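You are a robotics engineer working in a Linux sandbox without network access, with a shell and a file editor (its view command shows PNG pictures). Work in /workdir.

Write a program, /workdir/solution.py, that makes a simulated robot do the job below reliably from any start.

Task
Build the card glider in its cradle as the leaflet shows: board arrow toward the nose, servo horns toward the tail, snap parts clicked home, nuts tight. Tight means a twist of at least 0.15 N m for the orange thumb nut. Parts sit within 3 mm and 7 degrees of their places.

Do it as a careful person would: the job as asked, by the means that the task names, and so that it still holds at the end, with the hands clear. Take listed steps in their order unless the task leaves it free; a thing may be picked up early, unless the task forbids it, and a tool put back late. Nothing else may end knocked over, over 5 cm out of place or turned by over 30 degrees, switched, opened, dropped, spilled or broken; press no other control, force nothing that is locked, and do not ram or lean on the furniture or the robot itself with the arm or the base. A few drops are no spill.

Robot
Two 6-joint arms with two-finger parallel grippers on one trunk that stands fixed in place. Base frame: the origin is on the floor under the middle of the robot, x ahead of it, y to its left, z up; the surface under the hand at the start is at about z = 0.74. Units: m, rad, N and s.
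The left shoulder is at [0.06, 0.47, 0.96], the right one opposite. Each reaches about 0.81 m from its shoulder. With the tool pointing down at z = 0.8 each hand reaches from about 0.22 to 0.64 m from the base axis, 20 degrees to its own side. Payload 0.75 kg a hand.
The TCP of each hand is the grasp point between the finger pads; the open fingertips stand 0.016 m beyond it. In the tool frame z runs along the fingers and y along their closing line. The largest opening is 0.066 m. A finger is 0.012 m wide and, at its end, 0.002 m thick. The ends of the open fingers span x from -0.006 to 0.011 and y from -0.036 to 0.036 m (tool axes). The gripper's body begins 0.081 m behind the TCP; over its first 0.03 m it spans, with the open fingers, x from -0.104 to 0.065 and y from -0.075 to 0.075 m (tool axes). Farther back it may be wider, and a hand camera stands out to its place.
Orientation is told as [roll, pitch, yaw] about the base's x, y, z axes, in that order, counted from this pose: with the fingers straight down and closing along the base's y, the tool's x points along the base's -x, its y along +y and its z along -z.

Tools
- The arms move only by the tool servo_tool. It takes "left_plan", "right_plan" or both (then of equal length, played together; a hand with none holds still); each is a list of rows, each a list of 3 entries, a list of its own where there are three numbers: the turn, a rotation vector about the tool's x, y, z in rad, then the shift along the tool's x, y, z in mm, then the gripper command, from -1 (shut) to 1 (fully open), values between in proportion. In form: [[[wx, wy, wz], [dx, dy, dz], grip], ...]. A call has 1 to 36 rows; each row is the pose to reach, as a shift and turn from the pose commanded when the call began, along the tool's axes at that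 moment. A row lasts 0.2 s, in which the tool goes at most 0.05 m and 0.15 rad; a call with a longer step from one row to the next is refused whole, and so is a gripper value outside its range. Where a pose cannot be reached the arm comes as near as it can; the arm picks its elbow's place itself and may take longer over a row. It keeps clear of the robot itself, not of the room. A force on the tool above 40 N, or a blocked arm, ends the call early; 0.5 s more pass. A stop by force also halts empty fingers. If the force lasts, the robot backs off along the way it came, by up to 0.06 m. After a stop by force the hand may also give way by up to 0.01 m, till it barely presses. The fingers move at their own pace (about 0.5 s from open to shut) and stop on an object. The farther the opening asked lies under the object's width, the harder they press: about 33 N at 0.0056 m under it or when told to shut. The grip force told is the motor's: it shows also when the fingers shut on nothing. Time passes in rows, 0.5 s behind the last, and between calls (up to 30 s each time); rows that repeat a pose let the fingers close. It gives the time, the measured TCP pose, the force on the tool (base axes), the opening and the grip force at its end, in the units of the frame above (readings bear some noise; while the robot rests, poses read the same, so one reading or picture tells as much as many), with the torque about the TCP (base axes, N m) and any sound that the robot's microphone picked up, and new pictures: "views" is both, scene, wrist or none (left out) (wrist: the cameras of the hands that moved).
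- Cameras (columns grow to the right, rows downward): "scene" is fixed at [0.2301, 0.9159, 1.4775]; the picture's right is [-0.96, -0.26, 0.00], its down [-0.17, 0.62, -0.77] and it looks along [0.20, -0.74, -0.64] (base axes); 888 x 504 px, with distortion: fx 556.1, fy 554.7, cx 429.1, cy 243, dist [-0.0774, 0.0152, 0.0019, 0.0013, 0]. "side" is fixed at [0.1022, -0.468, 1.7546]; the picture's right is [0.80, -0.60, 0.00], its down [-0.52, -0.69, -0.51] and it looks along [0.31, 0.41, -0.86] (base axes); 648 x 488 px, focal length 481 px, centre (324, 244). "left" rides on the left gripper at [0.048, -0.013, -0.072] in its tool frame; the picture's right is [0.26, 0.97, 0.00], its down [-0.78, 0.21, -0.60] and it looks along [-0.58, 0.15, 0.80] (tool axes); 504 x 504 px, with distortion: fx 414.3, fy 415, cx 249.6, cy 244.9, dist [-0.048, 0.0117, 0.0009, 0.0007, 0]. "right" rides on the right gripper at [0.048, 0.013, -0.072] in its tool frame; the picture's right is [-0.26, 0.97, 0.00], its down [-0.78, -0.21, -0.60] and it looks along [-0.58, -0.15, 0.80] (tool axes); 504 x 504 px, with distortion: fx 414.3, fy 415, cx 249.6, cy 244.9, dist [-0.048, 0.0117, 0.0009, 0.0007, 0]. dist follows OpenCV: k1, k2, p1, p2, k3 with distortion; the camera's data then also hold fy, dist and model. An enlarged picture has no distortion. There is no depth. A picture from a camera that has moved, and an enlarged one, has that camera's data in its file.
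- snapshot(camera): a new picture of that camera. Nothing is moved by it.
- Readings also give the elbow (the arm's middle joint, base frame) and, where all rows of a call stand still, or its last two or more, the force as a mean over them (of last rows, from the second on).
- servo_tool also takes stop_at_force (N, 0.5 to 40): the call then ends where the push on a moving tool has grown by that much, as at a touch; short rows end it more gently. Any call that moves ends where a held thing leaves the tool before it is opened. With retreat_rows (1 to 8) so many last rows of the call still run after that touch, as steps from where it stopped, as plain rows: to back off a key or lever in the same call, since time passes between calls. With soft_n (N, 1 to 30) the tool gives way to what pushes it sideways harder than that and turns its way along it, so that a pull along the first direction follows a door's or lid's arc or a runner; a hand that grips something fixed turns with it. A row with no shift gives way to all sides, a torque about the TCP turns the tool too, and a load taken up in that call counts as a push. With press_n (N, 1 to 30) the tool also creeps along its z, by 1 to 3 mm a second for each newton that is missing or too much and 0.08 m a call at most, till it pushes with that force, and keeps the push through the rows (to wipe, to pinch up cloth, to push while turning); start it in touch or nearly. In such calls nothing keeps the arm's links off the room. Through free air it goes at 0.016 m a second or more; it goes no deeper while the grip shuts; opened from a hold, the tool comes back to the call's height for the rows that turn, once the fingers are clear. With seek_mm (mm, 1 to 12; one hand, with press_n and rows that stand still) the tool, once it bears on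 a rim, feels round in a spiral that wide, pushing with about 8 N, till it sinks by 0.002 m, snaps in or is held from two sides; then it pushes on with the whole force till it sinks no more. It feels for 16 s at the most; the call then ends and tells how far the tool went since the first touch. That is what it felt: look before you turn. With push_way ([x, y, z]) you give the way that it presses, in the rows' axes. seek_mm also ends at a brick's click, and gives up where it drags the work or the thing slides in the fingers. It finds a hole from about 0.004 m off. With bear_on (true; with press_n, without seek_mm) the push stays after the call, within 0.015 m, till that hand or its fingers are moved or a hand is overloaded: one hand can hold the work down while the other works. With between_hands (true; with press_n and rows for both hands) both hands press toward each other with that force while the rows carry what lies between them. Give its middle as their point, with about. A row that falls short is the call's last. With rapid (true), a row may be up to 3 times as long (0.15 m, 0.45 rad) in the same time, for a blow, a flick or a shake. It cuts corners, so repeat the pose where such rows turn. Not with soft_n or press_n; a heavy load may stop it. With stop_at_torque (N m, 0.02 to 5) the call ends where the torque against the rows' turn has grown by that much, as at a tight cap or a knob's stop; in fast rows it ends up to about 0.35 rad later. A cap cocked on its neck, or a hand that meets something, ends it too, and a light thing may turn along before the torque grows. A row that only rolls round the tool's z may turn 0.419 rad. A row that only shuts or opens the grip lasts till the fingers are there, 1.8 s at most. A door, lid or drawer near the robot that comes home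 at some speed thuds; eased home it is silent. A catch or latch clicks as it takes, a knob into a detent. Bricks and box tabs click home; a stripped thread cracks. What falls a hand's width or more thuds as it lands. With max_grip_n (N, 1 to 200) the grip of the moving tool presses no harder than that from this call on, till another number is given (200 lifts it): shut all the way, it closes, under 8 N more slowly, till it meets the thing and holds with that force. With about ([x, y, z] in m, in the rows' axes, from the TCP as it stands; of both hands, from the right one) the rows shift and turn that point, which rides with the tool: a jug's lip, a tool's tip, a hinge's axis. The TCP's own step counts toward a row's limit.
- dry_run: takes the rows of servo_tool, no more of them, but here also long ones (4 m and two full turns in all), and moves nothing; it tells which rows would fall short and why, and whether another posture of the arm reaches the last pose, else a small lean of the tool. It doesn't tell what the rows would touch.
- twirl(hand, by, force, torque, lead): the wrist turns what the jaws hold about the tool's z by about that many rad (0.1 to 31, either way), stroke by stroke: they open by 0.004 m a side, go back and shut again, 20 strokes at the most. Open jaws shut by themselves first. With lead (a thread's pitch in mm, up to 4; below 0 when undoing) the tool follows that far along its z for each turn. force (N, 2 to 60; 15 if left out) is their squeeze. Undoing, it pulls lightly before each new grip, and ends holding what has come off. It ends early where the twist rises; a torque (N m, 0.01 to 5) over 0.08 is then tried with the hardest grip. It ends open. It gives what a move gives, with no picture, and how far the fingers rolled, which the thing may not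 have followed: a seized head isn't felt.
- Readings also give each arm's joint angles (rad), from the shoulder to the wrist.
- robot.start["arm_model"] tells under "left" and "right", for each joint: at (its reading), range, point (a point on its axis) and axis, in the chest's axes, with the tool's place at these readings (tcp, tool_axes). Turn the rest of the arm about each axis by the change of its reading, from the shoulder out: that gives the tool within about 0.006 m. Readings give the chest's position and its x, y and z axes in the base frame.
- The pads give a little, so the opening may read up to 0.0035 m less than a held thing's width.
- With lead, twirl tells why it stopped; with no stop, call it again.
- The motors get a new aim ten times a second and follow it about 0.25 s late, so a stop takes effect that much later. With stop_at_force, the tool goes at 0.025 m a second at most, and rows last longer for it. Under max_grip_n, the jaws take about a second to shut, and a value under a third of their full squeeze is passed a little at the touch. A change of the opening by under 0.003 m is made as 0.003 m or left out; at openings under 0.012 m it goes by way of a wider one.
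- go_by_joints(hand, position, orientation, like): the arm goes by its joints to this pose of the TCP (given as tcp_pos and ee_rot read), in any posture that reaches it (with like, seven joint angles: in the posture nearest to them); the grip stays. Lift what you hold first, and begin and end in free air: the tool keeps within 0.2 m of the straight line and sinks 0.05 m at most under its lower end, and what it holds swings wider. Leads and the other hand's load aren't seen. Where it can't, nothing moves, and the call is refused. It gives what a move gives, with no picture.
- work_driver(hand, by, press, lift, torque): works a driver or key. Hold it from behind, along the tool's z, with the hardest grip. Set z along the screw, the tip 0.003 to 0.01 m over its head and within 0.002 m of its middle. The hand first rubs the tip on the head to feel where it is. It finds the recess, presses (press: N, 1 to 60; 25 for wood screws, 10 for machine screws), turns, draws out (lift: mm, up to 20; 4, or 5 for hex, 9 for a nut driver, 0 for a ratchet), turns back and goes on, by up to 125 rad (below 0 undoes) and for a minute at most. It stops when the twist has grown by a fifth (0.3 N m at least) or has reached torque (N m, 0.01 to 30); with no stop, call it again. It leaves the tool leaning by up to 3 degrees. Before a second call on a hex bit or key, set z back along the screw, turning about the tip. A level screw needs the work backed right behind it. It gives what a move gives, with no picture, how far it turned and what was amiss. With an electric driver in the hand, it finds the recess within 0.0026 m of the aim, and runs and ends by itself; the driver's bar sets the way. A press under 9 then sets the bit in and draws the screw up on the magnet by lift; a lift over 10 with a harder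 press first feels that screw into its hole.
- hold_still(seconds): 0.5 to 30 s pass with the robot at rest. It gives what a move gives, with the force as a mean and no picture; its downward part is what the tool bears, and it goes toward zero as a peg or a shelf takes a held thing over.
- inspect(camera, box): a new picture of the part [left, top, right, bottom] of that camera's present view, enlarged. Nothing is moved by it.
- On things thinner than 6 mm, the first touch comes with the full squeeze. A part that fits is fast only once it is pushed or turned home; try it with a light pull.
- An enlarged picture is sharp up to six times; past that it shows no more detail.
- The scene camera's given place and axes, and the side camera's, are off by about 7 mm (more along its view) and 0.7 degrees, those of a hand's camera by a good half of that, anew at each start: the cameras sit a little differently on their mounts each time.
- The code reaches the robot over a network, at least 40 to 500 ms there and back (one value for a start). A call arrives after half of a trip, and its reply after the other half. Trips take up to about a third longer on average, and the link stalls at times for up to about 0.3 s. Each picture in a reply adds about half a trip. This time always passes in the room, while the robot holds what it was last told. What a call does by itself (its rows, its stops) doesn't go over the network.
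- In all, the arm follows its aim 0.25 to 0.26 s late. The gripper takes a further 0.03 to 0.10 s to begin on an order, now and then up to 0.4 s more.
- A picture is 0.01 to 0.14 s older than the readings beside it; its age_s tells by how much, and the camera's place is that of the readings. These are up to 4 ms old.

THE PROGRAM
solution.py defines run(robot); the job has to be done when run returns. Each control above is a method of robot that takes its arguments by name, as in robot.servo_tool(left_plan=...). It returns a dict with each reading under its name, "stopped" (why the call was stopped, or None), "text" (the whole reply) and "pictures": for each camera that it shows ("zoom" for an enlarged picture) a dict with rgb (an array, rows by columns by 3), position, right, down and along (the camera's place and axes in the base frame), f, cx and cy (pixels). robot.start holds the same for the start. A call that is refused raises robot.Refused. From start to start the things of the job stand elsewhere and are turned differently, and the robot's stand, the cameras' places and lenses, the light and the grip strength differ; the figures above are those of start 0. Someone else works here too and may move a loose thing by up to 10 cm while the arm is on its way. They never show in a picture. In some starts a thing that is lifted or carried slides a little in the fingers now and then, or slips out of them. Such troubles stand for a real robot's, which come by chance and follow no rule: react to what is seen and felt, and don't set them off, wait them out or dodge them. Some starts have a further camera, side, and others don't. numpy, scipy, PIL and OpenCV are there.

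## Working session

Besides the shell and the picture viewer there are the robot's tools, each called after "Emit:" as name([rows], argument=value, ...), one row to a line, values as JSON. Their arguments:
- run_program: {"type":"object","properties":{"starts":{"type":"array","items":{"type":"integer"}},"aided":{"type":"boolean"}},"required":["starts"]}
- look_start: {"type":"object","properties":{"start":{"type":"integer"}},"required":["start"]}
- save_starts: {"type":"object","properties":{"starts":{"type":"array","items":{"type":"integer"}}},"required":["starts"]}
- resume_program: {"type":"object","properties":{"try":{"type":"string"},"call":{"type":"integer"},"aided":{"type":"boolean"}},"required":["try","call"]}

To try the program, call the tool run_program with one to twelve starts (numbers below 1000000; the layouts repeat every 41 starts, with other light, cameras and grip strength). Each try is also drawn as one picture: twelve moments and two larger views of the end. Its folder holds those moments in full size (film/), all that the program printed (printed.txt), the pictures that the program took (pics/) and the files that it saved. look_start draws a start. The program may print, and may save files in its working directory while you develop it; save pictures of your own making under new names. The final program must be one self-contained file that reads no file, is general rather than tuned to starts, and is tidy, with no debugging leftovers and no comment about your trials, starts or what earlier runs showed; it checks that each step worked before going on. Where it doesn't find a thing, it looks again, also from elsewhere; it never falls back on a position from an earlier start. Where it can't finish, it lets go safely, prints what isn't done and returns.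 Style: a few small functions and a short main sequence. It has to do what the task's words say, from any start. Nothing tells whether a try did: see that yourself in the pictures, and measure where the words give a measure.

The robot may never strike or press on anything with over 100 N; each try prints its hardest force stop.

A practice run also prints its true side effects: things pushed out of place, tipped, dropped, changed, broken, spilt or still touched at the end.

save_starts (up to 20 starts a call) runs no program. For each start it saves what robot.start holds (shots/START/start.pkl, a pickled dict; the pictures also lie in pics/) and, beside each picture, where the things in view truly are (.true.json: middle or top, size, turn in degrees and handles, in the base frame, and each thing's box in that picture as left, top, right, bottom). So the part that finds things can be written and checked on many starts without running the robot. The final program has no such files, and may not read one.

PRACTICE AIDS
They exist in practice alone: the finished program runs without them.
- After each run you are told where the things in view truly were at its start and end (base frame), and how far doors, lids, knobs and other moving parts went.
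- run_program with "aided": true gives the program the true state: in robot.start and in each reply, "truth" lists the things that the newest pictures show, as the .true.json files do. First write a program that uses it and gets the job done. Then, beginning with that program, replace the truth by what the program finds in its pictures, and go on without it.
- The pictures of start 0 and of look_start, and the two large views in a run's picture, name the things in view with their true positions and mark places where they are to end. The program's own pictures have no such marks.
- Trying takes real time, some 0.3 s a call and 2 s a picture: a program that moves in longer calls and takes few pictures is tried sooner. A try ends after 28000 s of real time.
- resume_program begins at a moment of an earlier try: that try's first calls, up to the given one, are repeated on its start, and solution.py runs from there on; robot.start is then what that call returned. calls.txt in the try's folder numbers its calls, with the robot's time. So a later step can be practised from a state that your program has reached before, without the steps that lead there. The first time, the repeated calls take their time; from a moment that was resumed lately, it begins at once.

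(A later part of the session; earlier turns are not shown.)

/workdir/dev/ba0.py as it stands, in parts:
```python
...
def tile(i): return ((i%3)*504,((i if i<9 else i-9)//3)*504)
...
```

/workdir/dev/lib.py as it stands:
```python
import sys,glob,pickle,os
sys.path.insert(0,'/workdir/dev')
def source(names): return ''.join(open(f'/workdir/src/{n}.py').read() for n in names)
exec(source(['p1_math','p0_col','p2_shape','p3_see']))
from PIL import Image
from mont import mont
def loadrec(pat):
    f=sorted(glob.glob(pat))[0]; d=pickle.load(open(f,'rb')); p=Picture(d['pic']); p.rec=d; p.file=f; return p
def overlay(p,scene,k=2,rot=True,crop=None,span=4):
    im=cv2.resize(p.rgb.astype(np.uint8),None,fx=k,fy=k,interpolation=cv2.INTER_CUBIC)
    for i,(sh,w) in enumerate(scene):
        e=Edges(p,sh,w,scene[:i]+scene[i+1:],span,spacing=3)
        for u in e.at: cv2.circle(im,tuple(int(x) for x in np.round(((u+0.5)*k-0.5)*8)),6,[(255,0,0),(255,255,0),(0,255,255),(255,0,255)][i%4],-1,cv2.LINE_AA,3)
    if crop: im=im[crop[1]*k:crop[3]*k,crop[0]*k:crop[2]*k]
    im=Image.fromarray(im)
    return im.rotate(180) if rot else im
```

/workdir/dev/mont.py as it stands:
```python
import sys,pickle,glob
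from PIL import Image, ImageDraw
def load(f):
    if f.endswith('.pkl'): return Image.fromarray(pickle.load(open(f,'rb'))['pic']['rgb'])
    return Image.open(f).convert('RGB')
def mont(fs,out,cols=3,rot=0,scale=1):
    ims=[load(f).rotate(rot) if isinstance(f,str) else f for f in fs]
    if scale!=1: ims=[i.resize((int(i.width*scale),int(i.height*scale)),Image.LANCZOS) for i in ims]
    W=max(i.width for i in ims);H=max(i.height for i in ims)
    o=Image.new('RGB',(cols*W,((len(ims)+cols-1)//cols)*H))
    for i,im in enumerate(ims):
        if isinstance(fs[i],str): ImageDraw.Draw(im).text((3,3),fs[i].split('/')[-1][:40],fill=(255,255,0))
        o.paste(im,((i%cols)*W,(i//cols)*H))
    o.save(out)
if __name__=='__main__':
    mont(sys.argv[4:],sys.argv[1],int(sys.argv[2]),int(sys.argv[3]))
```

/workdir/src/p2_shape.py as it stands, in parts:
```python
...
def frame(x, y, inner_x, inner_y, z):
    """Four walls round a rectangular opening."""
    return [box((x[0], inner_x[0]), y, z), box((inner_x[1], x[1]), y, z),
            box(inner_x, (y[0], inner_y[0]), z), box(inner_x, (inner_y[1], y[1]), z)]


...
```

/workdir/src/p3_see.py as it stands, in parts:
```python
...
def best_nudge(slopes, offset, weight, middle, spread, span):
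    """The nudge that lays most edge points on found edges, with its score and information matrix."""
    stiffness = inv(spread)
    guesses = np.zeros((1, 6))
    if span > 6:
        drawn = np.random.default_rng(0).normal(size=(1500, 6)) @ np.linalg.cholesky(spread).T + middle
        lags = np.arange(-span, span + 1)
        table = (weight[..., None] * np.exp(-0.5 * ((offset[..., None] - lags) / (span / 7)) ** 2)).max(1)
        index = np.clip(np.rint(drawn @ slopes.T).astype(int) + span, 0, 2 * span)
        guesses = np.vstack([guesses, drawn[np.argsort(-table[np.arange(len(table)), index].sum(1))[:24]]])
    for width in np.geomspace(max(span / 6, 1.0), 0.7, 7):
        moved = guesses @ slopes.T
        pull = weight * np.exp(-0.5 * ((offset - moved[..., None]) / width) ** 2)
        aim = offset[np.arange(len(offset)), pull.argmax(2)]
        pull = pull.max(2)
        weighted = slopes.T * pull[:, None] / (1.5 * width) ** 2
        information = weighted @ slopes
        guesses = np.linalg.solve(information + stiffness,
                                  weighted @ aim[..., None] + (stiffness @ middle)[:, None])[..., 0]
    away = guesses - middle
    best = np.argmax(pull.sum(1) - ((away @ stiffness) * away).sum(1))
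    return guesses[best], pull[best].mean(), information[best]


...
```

```bash
cd /workdir; mkdir -p old && cp -r src old/src0 && sed -i "s#/workdir/src/#/workdir/old/src0/#" dev/lib.py && rm src/* && cat > src/01_math.py <<'E'
"""Builds the card glider: finds the kit with the hand cameras, then fits its parts in the leaflet's order."""
import itertools
from functools import cached_property, lru_cache

import cv2
import numpy as np
from numpy.linalg import inv, norm
from scipy.spatial import ConvexHull
from scipy.spatial.transform import Rotation

# ---------------------------------------------------------------- poses (mm, rad)

DEG = np.pi / 180
TABLE_Z = 740.0


class Trouble(Exception):
    """A step did not work out."""


def turn(vector):
    return cv2.Rodrigues(np.array(vector, float))[0]


def pose(place=(0, 0, 0), axes=np.eye(3)):
    matrix = np.eye(4)
    matrix[:3, :3], matrix[:3, 3] = axes, place
    return matrix


def shift(x=0.0, y=0.0, z=0.0):
    return pose((x, y, z))


def spin(x=0.0, y=0.0, z=0.0):
    return pose(axes=turn((x, y, z)))


def nudge(six):
    """The pose for a shift (first three numbers) and a rotation vector (last three)."""
    return pose(six[:3], turn(six[3:]))


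def gap(start, end):
    """The six numbers with which start @ nudge(...) gives end."""
    step = inv(start) @ end
    return np.r_[step[:3, 3], Rotation.from_matrix(step[:3, :3]).as_rotvec()]


def carry(matrix, points):
    return np.asarray(points, float) @ matrix[:3, :3].T + matrix[:3, 3]


def unit(vectors):
    return vectors / np.maximum(norm(vectors, axis=-1, keepdims=True), 1e-9)


def doubt(mm, degrees, frame=np.eye(4)):
    """Covariance of a nudge whose spread is given along and about the axes of `frame`."""
    root = np.kron(np.eye(2), frame[:3, :3])
    root[:3, 3:] = np.cross(frame[:3, 3], frame[:3, :3].T).T
    root = root * np.r_[np.ones(3) * mm, np.ones(3) * np.array(degrees) * DEG]
    return root @ root.T


E
cat > src/02_shape.py <<'E'
# ---------------------------------------------------------------- shapes made of coloured convex solids

# Each colour as seen against the table: log brightness, log red/green, log blue/green, then their spreads.
TINTS = {
    'table': (-0.1, 0.0, 0.0, 0.4, 0.05, 0.035),
    'white': (0.45, 0.28, 0.16, 0.35, 0.06, 0.045),
    'paper': (0.4, 0.3, 0.11, 0.45, 0.06, 0.06),
    'wood': (0.2, 0.44, -0.15, 0.35, 0.06, 0.07),
    'card': (0.15, 0.46, -0.09, 0.25, 0.07, 0.05),
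    'orange': (-0.05, 0.86, -0.46, 0.4, 0.16, 0.25),
    'red': (-0.3, 1.25, 0.1, 0.55, 0.3, 0.12),
    'blue': (-0.45, -0.25, 0.7, 0.4, 0.27, 0.17),
    'black': (-1.15, 0.27, 0.1, 0.4, 0.11, 0.11),
    'pcb': (0.15, 0.01, -0.06, 0.25, 0.07, 0.05),
    'grey': (-0.4, 0.16, 0.06, 0.38, 0.06, 0.05),
    'glass': (-0.05, 0.18, 0.13, 0.3, 0.06, 0.04),
    'hole': (-0.5, 0.3, 0.0, 0.7, 0.45, 0.35),
    'silver': (0.0, 0.26, 0.14, 0.6, 0.06, 0.05)}
TINT, TINT_SPREAD = np.hsplit(np.array(list(TINTS.values())), 2)
LOG_RGB = TINT @ np.array([[3, 3, 3], [2, -1, -1], [-1, -1, 2]]) / 3


def box(x, y, z):
    return np.array(list(itertools.product(x, y, z)), float)


def both(half, middle=0.0):
    return middle - half, middle + half


def slab(outline, z):
    return np.array([(x, y, level) for x, y in outline for level in z], float)


def round_solid(x, y, *rings, sides=12):
    """A solid of revolution about an upright axis, from (radius, height) rings."""
    angles = np.arange(sides) * 2 * np.pi / sides
    return np.array([(x + r * np.cos(a), y + r * np.sin(a), z) for r, z in rings for a in angles])


def spot(x, y, radius, z):
    return round_solid(x, y, (radius, z - 0.01), (radius, z + 0.01))


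def peg(x, y, radius, foot, top):
    return round_solid(x, y, (radius, foot), (radius, top - radius), (radius / 2, top))


def bevelled(x, y, z, foot, top):
    """A box with its lower and upper edges cut back."""
    ends = [box((x[0] + cut, x[1] - cut), (y[0] + cut, y[1] - cut), (level,)) for cut, level in zip((foot, top), z)]
    return np.vstack([box(x, y, (z[0] + foot, z[1] - top)), *ends])


def walls(x, y, inner_x, inner_y, z):
    return [box((x[0], inner_x[0]), y, z), box((inner_x[1], x[1]), y, z),
            box(inner_x, (y[0], inner_y[0]), z), box(inner_x, (inner_y[1], y[1]), z)]


def mirrored(*solids):
    return [solid * (1, side, 1) for solid in solids for side in (1, -1)]


class Shape:
    """Coloured convex solids, with the planes that bound them and the edges between these."""

    def __init__(self, **solids_by_colour):
        self.solids = [solid for group in solids_by_colour.values() for solid in group]
        colours = [list(TINTS).index(name) for name, group in solids_by_colour.items() for _ in group]
        self.corners = np.vstack(self.solids)
        planes, edges, first, offset = [], [], [], 0
        for solid in self.solids:
            hull = ConvexHull(solid)
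            face = np.argmax(hull.equations[:, :3] @ hull.equations[:, :3].T > 0.99999, axis=1)
            kept, face = np.unique(face, return_inverse=True)
            first.append(len(planes))
            for i, j in zip(*np.nonzero(face[hull.neighbors] > face[:, None])):
                ends = np.delete(hull.simplices[i], j) + offset
                edges.append([*ends, face[i] + first[-1], face[hull.neighbors[i, j]] + first[-1]])
            planes += list(hull.equations[kept])
            offset += len(solid)
        self.planes, self.edges, self.first = np.array(planes), np.array(edges), np.array(first)
        self.colours = np.repeat(colours, np.diff(first + [len(planes)]))
        self.middle = (self.corners.min(0) + self.corners.max(0)) / 2
        self.half = self.corners.max(0) - self.middle
        self.radius = norm(self.corners - self.middle, axis=1).max()

    def hit(self, eye, rays):
        """For unit rays from eye: the distance to the shape (inf for a miss) and the plane met."""
        distance, plane = np.full(len(rays), np.inf), np.zeros(len(rays), int)
        near = np.nonzero(norm(np.cross(rays, self.middle - eye), axis=1) < self.radius)[0]
        height = self.planes[:, :3] @ eye + self.planes[:, 3]
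        for start, end in zip(self.first, [*self.first[1:], len(self.planes)]) if len(near) else ():
            slope = self.planes[start:end, :3] @ rays[near].T + 1e-12
            reach = -height[start:end, None] / slope
            entry = np.where(slope < 0, reach, -np.inf)
            inside, leave = entry.max(0), np.where(slope > 0, reach, np.inf).min(0)
            met = (inside < leave) & (inside > 0) & (inside < distance[near])
            distance[near[met]], plane[near[met]] = inside[met], start + entry[:, met].argmax(0)
        return distance, plane

    def clearance(self, points):
        """About how far each point lies outside the shape."""
        result = (abs(points - self.middle) - self.half).max(1)
        near = result < 40
        if near.any():
            heights = self.planes[:, :3] @ points[near].T + self.planes[:, 3:]
            result[near] = np.maximum(result[near], np.maximum.reduceat(heights, self.first).min(0))
        return result

    def skin(self, spacing):
        """Points about evenly spread over the surfaces of the solids."""
        points = []
        for triangle in np.vstack([solid[ConvexHull(solid).simplices] for solid in self.solids]):
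            n = int(np.ptp(triangle, axis=0).max() / spacing) + 1
            points.append(np.array([(i, j, n - i - j) for i in range(n + 1) for j in range(n + 1 - i)]) @ triangle / n)
        points = np.vstack([self.corners, *points])
        return points[np.unique(np.floor(points / spacing), axis=0, return_index=True)[1]]

    @cached_property
    def points(self):
        return np.vstack([self.corners, self.skin(8)])

    def edge_samples(self, eye, spacing):
        """Edge numbers and fractions along them, for the creases and outlines that face the eye."""
        facing = self.planes[:, :3] @ eye + self.planes[:, 3] > 0
        a, b = self.edges[:, 2], self.edges[:, 3]
        sharp = (self.planes[a, :3] * self.planes[b, :3]).sum(1) < 0.75
        length = norm(self.corners[self.edges[:, 0]] - self.corners[self.edges[:, 1]], axis=1)
        shown = (facing[a] != facing[b]) | (sharp & facing[a])
        counts = np.where(shown & (length > 0.5), np.ceil(length / spacing), 0).astype(int)
        edge = np.repeat(np.arange(len(counts)), counts)
        return edge, (np.arange(len(edge)) - np.repeat(np.cumsum(counts) - counts, counts) + 0.5) / counts[edge]


def trace(things, eye, rays):
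    """Distance, colour number and surface normal of what each ray meets among (shape, pose) pairs."""
    distance, colour = np.full(len(rays), 1e5), np.zeros(len(rays), int)
    normal = np.tile((0.0, 0.0, 1.0), (len(rays), 1))
    for shape, where in things:
        reach, plane = shape.hit(carry(inv(where), eye), rays @ where[:3, :3])
        met = reach < distance
        distance[met], colour[met] = reach[met], shape.colours[plane[met]]
        normal[met] = shape.planes[plane[met], :3] @ where[:3, :3].T
    return distance, colour, normal


def clearance(things, points):
    return np.min([shape.clearance(carry(inv(where), points)) for shape, where in things], axis=0)


E
cat > src/03_kit.py <<'E'
# ---------------------------------------------------------------- the kit (x to the nose, z up, origin underneath)


def card_panel(root, tip):
    """A swept card and its black leading edge, from (trailing x, leading x, y) at root and tip."""
    (back_a, front_a, a), (back_b, front_b, b) = root, tip
    border = [(front_a - 9, a), (front_b - 9, b)]
    return slab([(back_a, a), (back_b, b), *border], (0, 3)), slab([(front_a, a), (front_b, b), *border], (0, 3))


def wing(side):
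    card, edge = (solid * (1, side, 1) for solid in card_panel((-51, 43, 14), (-41, 1, 124)))
    return Shape(white=[box(both(30), both(14), (0, 10))], hole=[spot(x, 0, 3.7, 10) for x in (15, -18)],
                 card=[card], black=[edge])


def nose_section(x, half, foot, top, cut):
    return np.vstack([box((x,), both(half), (foot + 2, top - cut)), box((x,), both(half - cut), (top,)),
                      box((x,), both(half - 2), (foot,))])


TAIL_CARD, TAIL_EDGE = card_panel((-32, 24, 11), (-32, -6, 75))
SHAPES = {
    'board': Shape(
        pcb=[box(both(20), both(29), (0, 1.6))], hole=[spot(0, y, 3.2, 1.6) for y in (23, -23)],
        black=[box(x, both(24), (1.6, 10.5)) for x in ((15, 20), (-20, -15))] + [box((-12, -1), (5, 16), (1.6, 3))],
        white=[box((-11, 1), (-8, -2), (1.6, 1.62)), slab([(1, -13), (1, 3), (13, -5)], (1.6, 1.62))]),
    'receiver': Shape(red=[bevelled(both(10), both(17), (0, 20), 1.5, 0.8)]),
    'battery': Shape(blue=[bevelled(both(15), both(30), (0, 22), 1.5, 1.5)]),
    'boom': Shape(white=[
        *[box(x, both(14), (0, 22)) for x in ((-84.5, -24.9), (3.9, 19.1), (47.9, 62.2), (76.8, 84.5))],
        *mirrored(box((-24.9, 47.9), (6.9, 14), (0, 22)), box((62.2, 76.8), (7.3, 14), (0, 22))),
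        box((-24.9, 47.9), both(14), (0, 3)), *[peg(x, 0, 3, 22, 44) for x in (-72.5, -46.5)]]),
    'servo': Shape(
        grey=[bevelled(both(14), both(6.5), (0, 27), 1, 0), box(both(19), both(6.5), (19, 21)),
              round_solid(-7.5, 0, (6.2, 27), (6.2, 31))],
        white=[round_solid(-7.5, 0, (3.6, 31), (3.6, 35)), box((-21, -7.5), both(2.5), (33, 34.5))],
        silver=[box(both(10), both(6.51), (5.5, 15.5))]),
    'tailplane': Shape(white=[box(both(22), both(11), (0, 10))], hole=[spot(x, 0, 3.5, 10) for x in (13, -13)],
                       card=mirrored(TAIL_CARD), black=mirrored(TAIL_EDGE)),
    'fin': Shape(orange=[box(both(22), both(9), (0, 14))], hole=[spot(x, 0, 3.8, 0) for x in (13, -13)],
                 card=[np.vstack([box((-22, 22), both(1.5), (14,)), box((-26, -6), both(1.5), (72,))])]),
    'left wing': wing(1),
    'right wing': wing(-1),
    'nut': Shape(orange=[round_solid(0, 0, (12, 6), (12, 18), sides=20), round_solid(0, 0, (7, 0), (7, 6))],
                 hole=[spot(0, 0, 3.3, 18)]),
    'hatch': Shape(
        glass=[*walls(both(85), both(42), both(81.6), both(38.6), (5, 7)), box(both(78.6), both(35.6), (0, 0.05))],
        grey=[*mirrored(box(both(70), (35.6, 38.6), (0, 5))),
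              *[box(both(1.5, x), both(30), (0, 5)) for x in (80.1, -80.1)]],
        black=[bevelled(both(22), both(6), (7, 23), 0, 0.8)]),
    'nose': Shape(orange=[np.vstack([nose_section(-29.5, 28, 0, 24, 4), nose_section(-4.5, 28, 0, 24, 4),
                                     nose_section(15.5, 19, 0.2, 19, 4), nose_section(29.5, 7, 2, 12, 3.5)])])}
CRADLE = Shape(
    white=[*walls(both(85), both(42), both(82), both(39), (22, 53)), box(both(85), both(42), (22, 24.5)),
           *walls(both(18.4, 48), both(33.4), both(15.6, 48), both(30.6), (24.5, 31)),
           *walls(both(13.4, -54), both(20.4), both(10.6, -54), both(17.6), (24.5, 31)),
           *[box(both(14.5, x), both(14), (22, 29)) for x in (99.5, -99.5)],
           *[box(both(7, x), both(7), (29, 43.3)) for x in (101, -101)],
           *mirrored(box((-20, 12), (19.1, 26.9), (24.5, 33)), peg(-4, 23, 2.35, 33, 40.3),
                     box((-12, 48), (42, 72), (32.6, 43)), peg(0, 58, 3, 43, 57.3),
                     *walls((-64, -26), (42, 68), both(14.35, -45), both(6.85, 57), (29.5, 51.2)),
                     box((-64, -26), (42, 68), (29.5, 32)))],
    silver=mirrored(round_solid(33, 58, (3, 43), (3, 63.8), (2, 65.3))),
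    black=[solid * (end, 1, 1) for end in (1, -1)
           for solid in mirrored(box((85.3, 93), (31, 42), (8, 26.5)), box((68, 84), (42, 51), (8, 26.5)))],
    wood=[box((-262, 118), both(54), (0, 8)), box((-5, 35), both(150), (0, 8)), box((-83, 105), both(27), (8, 22)),
          box((-246, -207), both(12), (8, 29)), *mirrored(box((-5, 35), (132.3, 148), (8, 42.8)))])
LEAFLET = Shape(paper=[np.vstack([box((0, 3), both(210), (4,)), box((152, 155), both(210), (268,))]),
                       box((0, 190), both(210), (0, 4))])
PLATFORM = Shape(black=[box((-200, 176), both(590), (780, 838)),
                        *mirrored(round_solid(60, 470, (85, 838), (85, 1000)))])
HAND_BODY = Shape(black=[box((-25, 32), both(76), (-112, -81)), box((-106, -20), both(32), (-160, -98)),
                         box((38, 68), both(26), (-92, -60)), box(both(45), both(45), (-245, -112))])
FINGER_SECTIONS = [(-1.4, 8.6, 0, 1.8, 16), (-14.7, 16.3, 3.7, 18.4, -22.1), (-22.3, 22.5, 5.8, 24.6, -44),
                   (-25, 27, 6, 24, -52), (-19, 19, 7, 24, -81)]
TIP = shift(3.6, 0, 16)
WIDEST = 66.0


def finger(opening, sections=FINGER_SECTIONS):
    rings = [box((x0, x1), (opening / 2 + inner, opening / 2 + outer), (z,)) for x0, x1, inner, outer, z in sections]
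    return list(map(np.vstack, zip(rings, rings[1:])))


@lru_cache(None)
def hand_points(opening):
    """Points on the hand, and the room that each should keep."""
    end, rest = Shape(black=finger(opening)[:1]), Shape(black=finger(opening)[1:])
    points = np.vstack([*mirrored(end.corners, end.skin(3.5), rest.skin(9)), HAND_BODY.corners, HAND_BODY.skin(20)])
    return points, 0.8 + 0.07 * (TIP[2, 3] - points[:, 2])


E
cat > src/04_see.py <<'E'
# ---------------------------------------------------------------- fitting shapes to pictures


def pixel_grid(low, high, step):
    return np.stack(np.meshgrid(*(np.arange(a, b + 1, step) for a, b in zip(low, high))), -1)


class Picture:
    """A hand camera's picture; `where` is the camera's pose and `hand` are the fingers before it."""

    def __init__(self, data, arm):
        self.smooth = cv2.GaussianBlur(np.asarray(data['rgb'], np.float32), (0, 0), 0.7)
        self.size = np.array(self.smooth.shape[1::-1])
        self.focal = np.array([data['f'], data.get('fy', data['f'])])
        self.centre = np.array([data['cx'], data['cy']])
        self.dist = np.array(data.get('dist', np.zeros(5)), float)
        self.arm, self.joints, self.fingers = arm, arm.joints, Shape(black=mirrored(*finger(arm.opening)))
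        self.locate()

    def locate(self):
        self.tool, self.where = self.arm.tool_at(self.joints), self.arm.camera_at(self.joints)
        self.eye, self.hand = self.where[:3, 3], [(self.fingers, self.tool)]

    def bend(self, flat):
        k1, k2, p1, p2, _ = self.dist
        square = np.minimum((flat ** 2).sum(-1, keepdims=True), 2.5)
        return flat * (1 + k1 * square + k2 * square ** 2 + 2 * (flat @ (p2, p1))[..., None]) + square * (p2, p1)

    def pixels(self, points):
        local = carry(inv(self.where), points)
        return self.bend(local[..., :2] / np.maximum(local[..., 2:], 1)) * self.focal + self.centre

    def rays(self, pixels):
        flat = seen = (np.asarray(pixels, float) - self.centre) / self.focal
        for _ in range(4):
            flat = flat + seen - self.bend(flat)
        return unit(np.insert(flat, 2, 1, axis=-1)) @ self.where[:3, :3].T

    def on_level(self, pixels, z):
        rays = self.rays(pixels)
        return self.eye + rays * (z - self.eye[2]) / np.minimum(rays[..., 2:], -0.01)

    def shows(self, pixels):
        return ((pixels > 3) & (pixels < self.size - 4)).all(-1)

    def enlarged(self, coarse_mask):
        return cv2.resize(coarse_mask.astype(np.uint8), tuple(self.size), interpolation=cv2.INTER_NEAREST) > 0

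    def covered(self, things, margin):
        """The pixels that these things take up, and those within `margin` pixels of them."""
        grid = pixel_grid((2, 2), self.size - 1, 4)
        met = trace(things, self.eye, self.rays(grid.reshape(-1, 2)))[1].reshape(grid.shape[:2]) > 0
        return self.enlarged(cv2.dilate(met.astype(np.uint8), np.ones((margin // 2 + 1,) * 2)))

    @cached_property
    def clear(self):
        return np.pad(~self.covered(self.hand, 4)[1:-1, 1:-1], 1)

    @cached_property
    def likeness(self):
        """For each colour, how surely each pixel has it rather than the table's or a better fitting one."""
        red, green, blue = np.moveaxis(np.log(self.smooth + 6), 2, 0)
        light, warm, cool = (red + green + blue) / 3, red - green, blue - green
        tint = np.dstack([light, warm, cool])
        table = (warm + cool < -0.25) & (warm < -0.08) & (cool < 0.03) & (light > 3.7)
        if table.mean() > 0.2 or self.arm.table_tint is None:
            self.arm.table_tint = np.median(tint[table], axis=0)
        tint -= self.arm.table_tint
        density = np.array([np.exp(-0.5 * (((tint - middle) / spread) ** 2).sum(2)) / spread.prod()
                            for middle, spread in zip(np.float32(TINT), np.float32(TINT_SPREAD))])
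        rival = np.array([density[1:].max(0) / 4] + [density[0] + density.max(0) / 8] * (len(TINT) - 1))
        return density / (density + rival + 0.5)


def match(picture, shape, where, reach, clear):
    """Slides the shape over the `clear` pixels by up to `reach` mm: how well its colours agree at best, and where."""
    middle = carry(where, shape.middle)
    scale = picture.focal[0] / norm(middle - picture.eye)
    step = max(1, int(scale * shape.radius / 18))
    outline = np.clip(picture.pixels(carry(where, shape.corners)), -150, picture.size + 150).astype(int)
    grid = pixel_grid(outline.min(0) - 3 * step, outline.max(0) + 3 * step, step)
    colour = trace([(shape, where)], picture.eye, picture.rays(grid.reshape(-1, 2)))[1].reshape(grid.shape[:2])
    near = cv2.dilate((colour > 0).astype(np.uint8), np.ones((5, 5))) > 0
    if not near.any():
        return 0.0, where
    most = min(int(reach * scale / step), 20)
    lags = pixel_grid((-most, -most), (most, most), 1).reshape(-1, 2) * step
    at = np.clip(grid[near] + lags[:, None], 0, picture.size - 1)
    at, colour = at[..., 1] * picture.size[0] + at[..., 0], colour[near]
    members = (colour[:, None] == np.unique(colour)).astype(np.float32)
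    seen = clear.ravel()[at].astype(np.float32)
    agreed = picture.likeness.reshape(len(TINT), -1)[colour, at] * seen
    weight = np.sqrt(members.sum(0))
    score = np.exp(np.log((agreed @ members + 0.3) / (seen @ members + 1)) @ weight / weight.sum())
    score *= np.minimum(seen.mean(1) / 0.6, 1)
    return score.max(), pose(picture.on_level(picture.pixels(middle) + lags[score.argmax()], middle[2]) - middle) @ where


class Edges:
    """The visible edge points of a shape in a picture, and the edges that the picture has across each of them."""

    def __init__(self, picture, shape, where, others, span):
        self.picture, self.span, eye = picture, span, picture.eye
        scale = norm(carry(where, shape.middle) - eye) / picture.focal[0]
        edge, fraction = shape.edge_samples(carry(inv(where), eye), min(5 * scale, shape.radius / 12))
        start, end = shape.corners[shape.edges[edge, 0]], shape.corners[shape.edges[edge, 1]]
        local = start + fraction[:, None] * (end - start)
        inside = picture.shows(picture.pixels(carry(where, local)))
        local, along = local[inside], (end - start)[inside] @ where[:3, :3].T
        points = carry(where, local)
        across = unit(np.cross(points - eye, along))
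        (far_a, colour_a, normal_a), (far_b, colour_b, normal_b) = (
            trace([(shape, where), *others], eye, unit(points + side * across - eye)) for side in (0.04, -0.04))
        differ = (colour_a != colour_b) | (abs(far_a - far_b) > 2) | ((normal_a * normal_b).sum(1) < 0.9)
        keep = differ & (np.minimum(far_a, far_b) > norm(points - eye, axis=1) - 0.6)
        self.local, self.at = local[keep], picture.pixels(points[keep])
        self.across = unit(picture.pixels(points[keep] + 0.1 * across[keep]) - self.at)
        self.contrast = LOG_RGB[colour_a[keep]] - LOG_RGB[colour_b[keep]]
        self.slopes = np.stack([self.offsets(where @ nudge(step)) for step in np.eye(6) * 1e-4], 1) * 1e4

    def offsets(self, where):
        return ((self.picture.pixels(carry(where, self.local)) - self.at) * self.across).sum(1)

    def response(self):
        line = self.at[:, None] + np.arange(-self.span - 1, self.span + 2)[None, :, None] * self.across[:, None]
        along = self.across[:, None, ::-1] * (1, -1)
        profile = sum(cv2.remap(self.picture.smooth, (line + side * along).astype(np.float32), None,
                                cv2.INTER_LINEAR, borderMode=cv2.BORDER_REPLICATE) for side in (-1.5, 0, 1.5)) / 3
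        change = profile[:, 2:] - profile[:, :-2]
        level = np.sqrt(profile[:, self.span + 1].mean(-1, keepdims=True) + 30)
        expected = (change * unit(self.contrast)[:, None]).sum(-1)
        distinct = norm(self.contrast, axis=1, keepdims=True) > 1.0
        return np.where(distinct, np.maximum(expected, 0), norm(change, axis=-1)) / level

    def peaks(self):
        """Offsets and weights (0 to 1) of the strongest edges across each point."""
        response = self.response()
        left, middle, right = response[:, :-2], response[:, 1:-1], response[:, 2:]
        weight = np.where((middle > left) & (middle >= right), middle ** 2 / (middle ** 2 + 1.0), 0)
        fine = 0.5 * (left - right) / np.minimum(left - 2 * middle + right, -1e-6)
        offset = np.arange(1 - self.span, self.span) + np.clip(fine, -0.5, 0.5)
        best = np.argsort(-weight, axis=1)[:, :6]
        return np.take_along_axis(offset, best, 1), np.take_along_axis(weight, best, 1)


def best_nudge(edges, middle, spread):
    """The nudge that lays most edge points on found edges, with its score and information matrix."""
    (offset, weight), slopes, span, stiffness = edges.peaks(), edges.slopes, edges.span, inv(spread)
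    guesses = np.zeros((1, 6))
    if span > 6:
        drawn = np.random.default_rng(0).normal(size=(1500, 6)) @ np.linalg.cholesky(spread).T + middle
        lags = np.arange(-span, span + 1)
        table = (weight[..., None] * np.exp(-0.5 * ((offset[..., None] - lags) / (span / 7)) ** 2)).max(1)
        index = np.clip(np.rint(drawn @ slopes.T).astype(int) + span, 0, 2 * span)
        guesses = np.vstack([guesses, drawn[np.argsort(-table[np.arange(len(table)), index].sum(1))[:24]]])
    for width in np.geomspace(max(span / 6, 1.0), 0.7, 7):
        pull = weight * np.exp(-0.5 * ((offset - (guesses @ slopes.T)[..., None]) / width) ** 2)
        aim, pull = offset[np.arange(len(offset)), pull.argmax(2)], pull.max(2)
        weighted = slopes.T * pull[:, None] / (1.5 * width) ** 2
        information = weighted @ slopes
        guesses = np.linalg.solve(information + stiffness,
                                  weighted @ aim[..., None] + (stiffness @ middle)[:, None])[..., 0]
    away = guesses - middle
    best = np.argmax(pull.sum(1) - ((away @ stiffness) * away).sum(1))
    return guesses[best], pull[best].mean(), information[best]


class Fit:
    """The pose of a shape, near a guess, that agrees best with the edges in a picture."""

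    def __init__(self, picture, shape, guess, spread, others, spans=(14, 7, 4)):
        self.where, self.score, self.count, self.spread = guess, 0.0, 0, spread
        for span in spans:
            edges = Edges(picture, shape, self.where, others, span)
            self.count = len(edges.at)
            if self.count < 15:
                self.score = 0.0
                return
            step, self.score, information = best_nudge(edges, gap(self.where, guess), spread)
            self.where, self.spread = self.where @ nudge(step), inv(information + inv(spread))


def best_fit(fits):
    return max(fits, key=lambda fit: fit.score)


E
cat > src/05_arm.py <<'E'
# ---------------------------------------------------------------- the arms

UPPER_ARM, FOREARM, HAND, ELBOW_OFFSET = 305.9, 300.0, 199.7, 0.1974
DOWN = spin(y=np.pi)
JOINT_LOW = np.array([-2.6, -1.6, 0.65, -1.7, 0.35, -2.95])
JOINT_HIGH = np.array([2.6, 1.15, 2.85, 1.7, 2.1, 2.95])
# How far (rad) each joint stays off its aim after falling and after rising: sag and friction.
USUAL_LAG = np.array([[4, 22, 7, 4, 7, 4], [-4, -6, -11, -4, -3, -4]]) / 1000
# Spread of an arm's errors: joint offsets, sag under gravity, and the seat of its camera.
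ARM_ERRORS = np.r_[np.array([1.5, 1, 1, 3.5, 1.5, 3.5, 0.4, 0.4, 0.5, 0.5]) * DEG, 2.5, 2.5, 5, np.full(3, 0.4 * DEG)]


def forward(shoulder, joints):
    heading, lift, elbow, twist, pitch, roll = joints
    return (pose(shoulder) @ spin(z=heading) @ spin(y=lift + ELBOW_OFFSET) @ shift(z=UPPER_ARM)
            @ spin(y=elbow - ELBOW_OFFSET) @ spin(z=twist) @ shift(z=FOREARM) @ spin(y=pitch)
            @ spin(z=roll) @ shift(z=HAND))


def inverse(shoulder, tool):
    """Joint angles (elbow up, wrist bent down) that give a tool pose; a far pose leaves the elbow straight."""
    x, y, z = tool[:3, 3] - HAND * tool[:3, 2] - shoulder
    heading = np.arctan2(y, x)
    bend = np.arccos(min((x * x + y * y + z * z - UPPER_ARM ** 2 - FOREARM ** 2) / (2 * UPPER_ARM * FOREARM), 1))
    lean = np.arctan2(np.hypot(x, y), z) - np.arctan2(FOREARM * np.sin(bend), UPPER_ARM + FOREARM * np.cos(bend))
    rest = turn((0, -lean - bend, 0)) @ turn((0, 0, -heading)) @ tool[:3, :3]
    return np.array([heading, lean - ELBOW_OFFSET, bend + ELBOW_OFFSET, np.arctan2(rest[1, 2], rest[0, 2]),
                     np.arctan2(np.hypot(rest[0, 2], rest[1, 2]), rest[2, 2]), np.arctan2(rest[2, 1], -rest[2, 0])])


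class Calibration:
    """A Kalman filter over the cradle's place (x, y, heading) and the errors of both arms."""

    def __init__(self):
        self.state = np.r_[450.0, 0.0, -np.pi / 2, np.zeros(2 * len(ARM_ERRORS))]
        self.spread = np.diag(np.r_[80, 80, 5 * DEG, ARM_ERRORS, ARM_ERRORS] ** 2)

    def cradle(self):
        return shift(*self.state[:2], TABLE_Z) @ spin(z=self.state[2])

    def slopes(self, predict):
        """How the pose that predict() gives moves with each number of the state."""
        state, here, columns = self.state, predict(), []
        for self.state in state + np.eye(len(state)) * 1e-4:
            columns.append(gap(here, predict()) * 1e4)
        self.state = state
        return np.array(columns).T

    def doubt(self, predict):
        slopes = self.slopes(predict)
        return slopes @ self.spread @ slopes.T

    def learn(self, predict, measured, spread):
        """Takes in a measurement of the pose that predict() gives, unless it is far from believable."""
        before = self.state
        for _ in range(3):
            slopes = self.slopes(predict)
            surprise = gap(predict(), measured) + slopes @ (self.state - before)
            weight = inv(slopes @ self.spread @ slopes.T + spread)
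            gain = self.spread @ slopes.T @ weight
            self.state = before + gain @ surprise
        if surprise @ weight @ surprise > 60:
            self.state = before
            return False
        self.spread = self.spread - gain @ slopes @ self.spread
        self.spread = (self.spread + self.spread.T) / 2
        return True


class Arm:
    """One arm. `joints` are as read, `aim` as commanded; poses of the tool are true ones."""

    def __init__(self, robot, side, calibration):
        self.robot, self.side, self.calibration = robot, side, calibration
        self.sign = 1 if side == 'left' else -1
        self.shoulder = np.array([60.0, 470.0 * self.sign, 960.0])
        self.errors = np.arange(len(ARM_ERRORS)) + 3 + len(ARM_ERRORS) * (side == 'right')
        self.read(robot.start)
        self.aim, self.lag, self.grip = self.joints, USUAL_LAG.copy(), WIDEST
        camera = robot.start['pictures'][side]
        axes = Rotation.from_matrix(np.array([camera['right'], camera['down'], camera['along']]).T).as_matrix()
        self.seat = inv(forward(self.shoulder, self.joints)) @ pose(1000 * np.array(camera['position']), axes)
        self.table_tint, self.held, self.in_hand = None, None, None

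    def read(self, reply):
        axes = Rotation.from_euler('xyz', reply[self.side + '_ee_rot']).as_matrix()
        self.joints = inverse(self.shoulder, pose(1000 * np.array(reply[self.side + '_tcp_pos']), axes) @ DOWN)
        self.opening = 1000 * reply[self.side + '_gripper_width']
        return reply

    def offsets(self, joints):
        errors = self.calibration.state[self.errors]
        upper, fore, hand = np.sin([joints[1] + ELBOW_OFFSET, joints[1] + joints[2], joints[[1, 2, 4]].sum()])
        return errors[:6] + (0, errors[6] * upper + errors[7] * fore, errors[8] * fore, 0, errors[9] * hand, 0)

    def tool_at(self, joints):
        return forward(self.shoulder, joints + self.offsets(joints))

    def mount(self):
        return self.seat @ nudge(self.calibration.state[self.errors][10:])

    def camera_at(self, joints):
        return self.tool_at(joints) @ self.mount()

    @property
    def tool(self):
        return self.tool_at(self.joints)

    def joints_for(self, tool):
        joints = inverse(self.shoulder, tool)
        return joints - self.offsets(joints - self.offsets(joints))

    def strain(self, tool):
        """How awkward a pose is for the arm: 0 if easy, infinite if out of its range."""
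        joints = self.joints_for(tool)
        slack = np.minimum(joints - JOINT_LOW, JOINT_HIGH - joints)
        return np.inf if slack.min() < 0 else (np.maximum(1 - slack / (0.3, 0.2, 0.45, 0.6, 0.3, 0.3), 0) ** 2).sum() * 3

    def play(self, aims, views='none', **options):
        """One call of the servo through these joint aims."""
        start = forward(self.shoulder, self.aim)
        steps = [gap(start, forward(self.shoulder, aim)) for aim in aims]
        rows = [[step[3:].tolist(), step[:3].tolist(), float(2 * self.grip / WIDEST - 1)] for step in steps]
        reply = self.read(self.robot.servo_tool(**{self.side + '_plan': rows}, views=views, **options))
        self.aim = self.joints if 'now the measured one' in reply['text'] else aims[-1]
        return reply

    def follow(self, path, pace=1.0):
        """Goes through the joint angles of `path`, aiming ahead of each joint by its lag."""
        aims, last = [self.aim], self.joints
        for joints in path:
            moving, rising = abs(joints - last) > 0.0005, (joints > last).astype(int)
            start = np.where(moving, last - self.lag[rising, range(6)], aims[-1])
            aims += self.between(aims[-1], start, 1.0) if norm(joints - last) < 0.1 else []
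            aims += self.between(aims[-1], np.where(moving, joints - self.lag[rising, range(6)], start), pace)
            last = joints
        aims.append(aims[-1])
        for first in range(1, len(aims), 18):
            reply = self.play(aims[first:first + 18])
            if reply['stopped'] or 'as far as the arm can' in reply['text']:
                self.resync()
                raise Trouble(f'the {self.side} arm was stopped on its way')
        return moving, rising

    def between(self, start, end, pace):
        """Joint aims from start to end in steps that one row may take."""
        count = 1
        while True:
            aims = np.linspace(start, end, count + 1)
            poses = [forward(self.shoulder, aim) for aim in aims]
            worst = max(max(norm(step[:3]) / 46, norm(step[3:]) / 0.14) for step in map(gap, poses, poses[1:])) / pace
            if worst <= 1:
                return list(aims[1:])
            count = max(count + 1, int(count * worst))

    def line(self, goal):
        """Joint angles along the straight way to a tool pose."""
        start = self.tool
        step = gap(start, goal)
        count = int(max(norm(step[:3]) / 25, norm(step[3:]) / 0.1)) + 1
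        return [self.joints_for(start @ nudge(step * (i + 1) / count)) for i in range(count)]

    def miss(self, goal):
        """How far (mm) the fingertips and their surroundings are from where they would be at `goal`."""
        step = gap(goal @ TIP, self.tool @ TIP)
        return np.hypot(norm(step[:3]), 40 * norm(step[3:]))

    def settle(self, goal, within=0.6, tries=7, pace=0.25):
        """Moves straight to a tool pose and corrects until it is there, learning the joints' lag on the way."""
        for _ in range(tries):
            if self.miss(goal) < within:
                return True
            before = self.joints
            moving, rising = self.follow(self.line(goal), pace)
            stuck = abs(self.joints - before) < 0.0004
            lag = self.joints - self.aim + stuck * (1 - 2 * rising) * 0.0012
            self.lag[rising[moving], np.flatnonzero(moving)] = lag[moving]
            self.lag = np.clip(self.lag, USUAL_LAG - 0.02, USUAL_LAG + 0.02)
        return self.miss(goal) < within

    def resync(self):
        """Makes the commanded pose the one that is read."""
        reading = forward(self.shoulder, self.joints) @ inv(DOWN)
        self.aim = self.joints
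        self.read(self.robot.go_by_joints(hand=self.side, position=(reading[:3, 3] / 1000).tolist(),
                                          orientation=Rotation.from_matrix(reading[:3, :3]).as_euler('xyz').tolist()))

    def set_grip(self, opening, **options):
        self.grip = min(opening, WIDEST)
        return self.play([self.aim] * 2, **options)

    def look(self):
        return Picture(self.play([self.aim], views='wrist')['pictures'][self.side], self)


E
```

```text
(no output)
```

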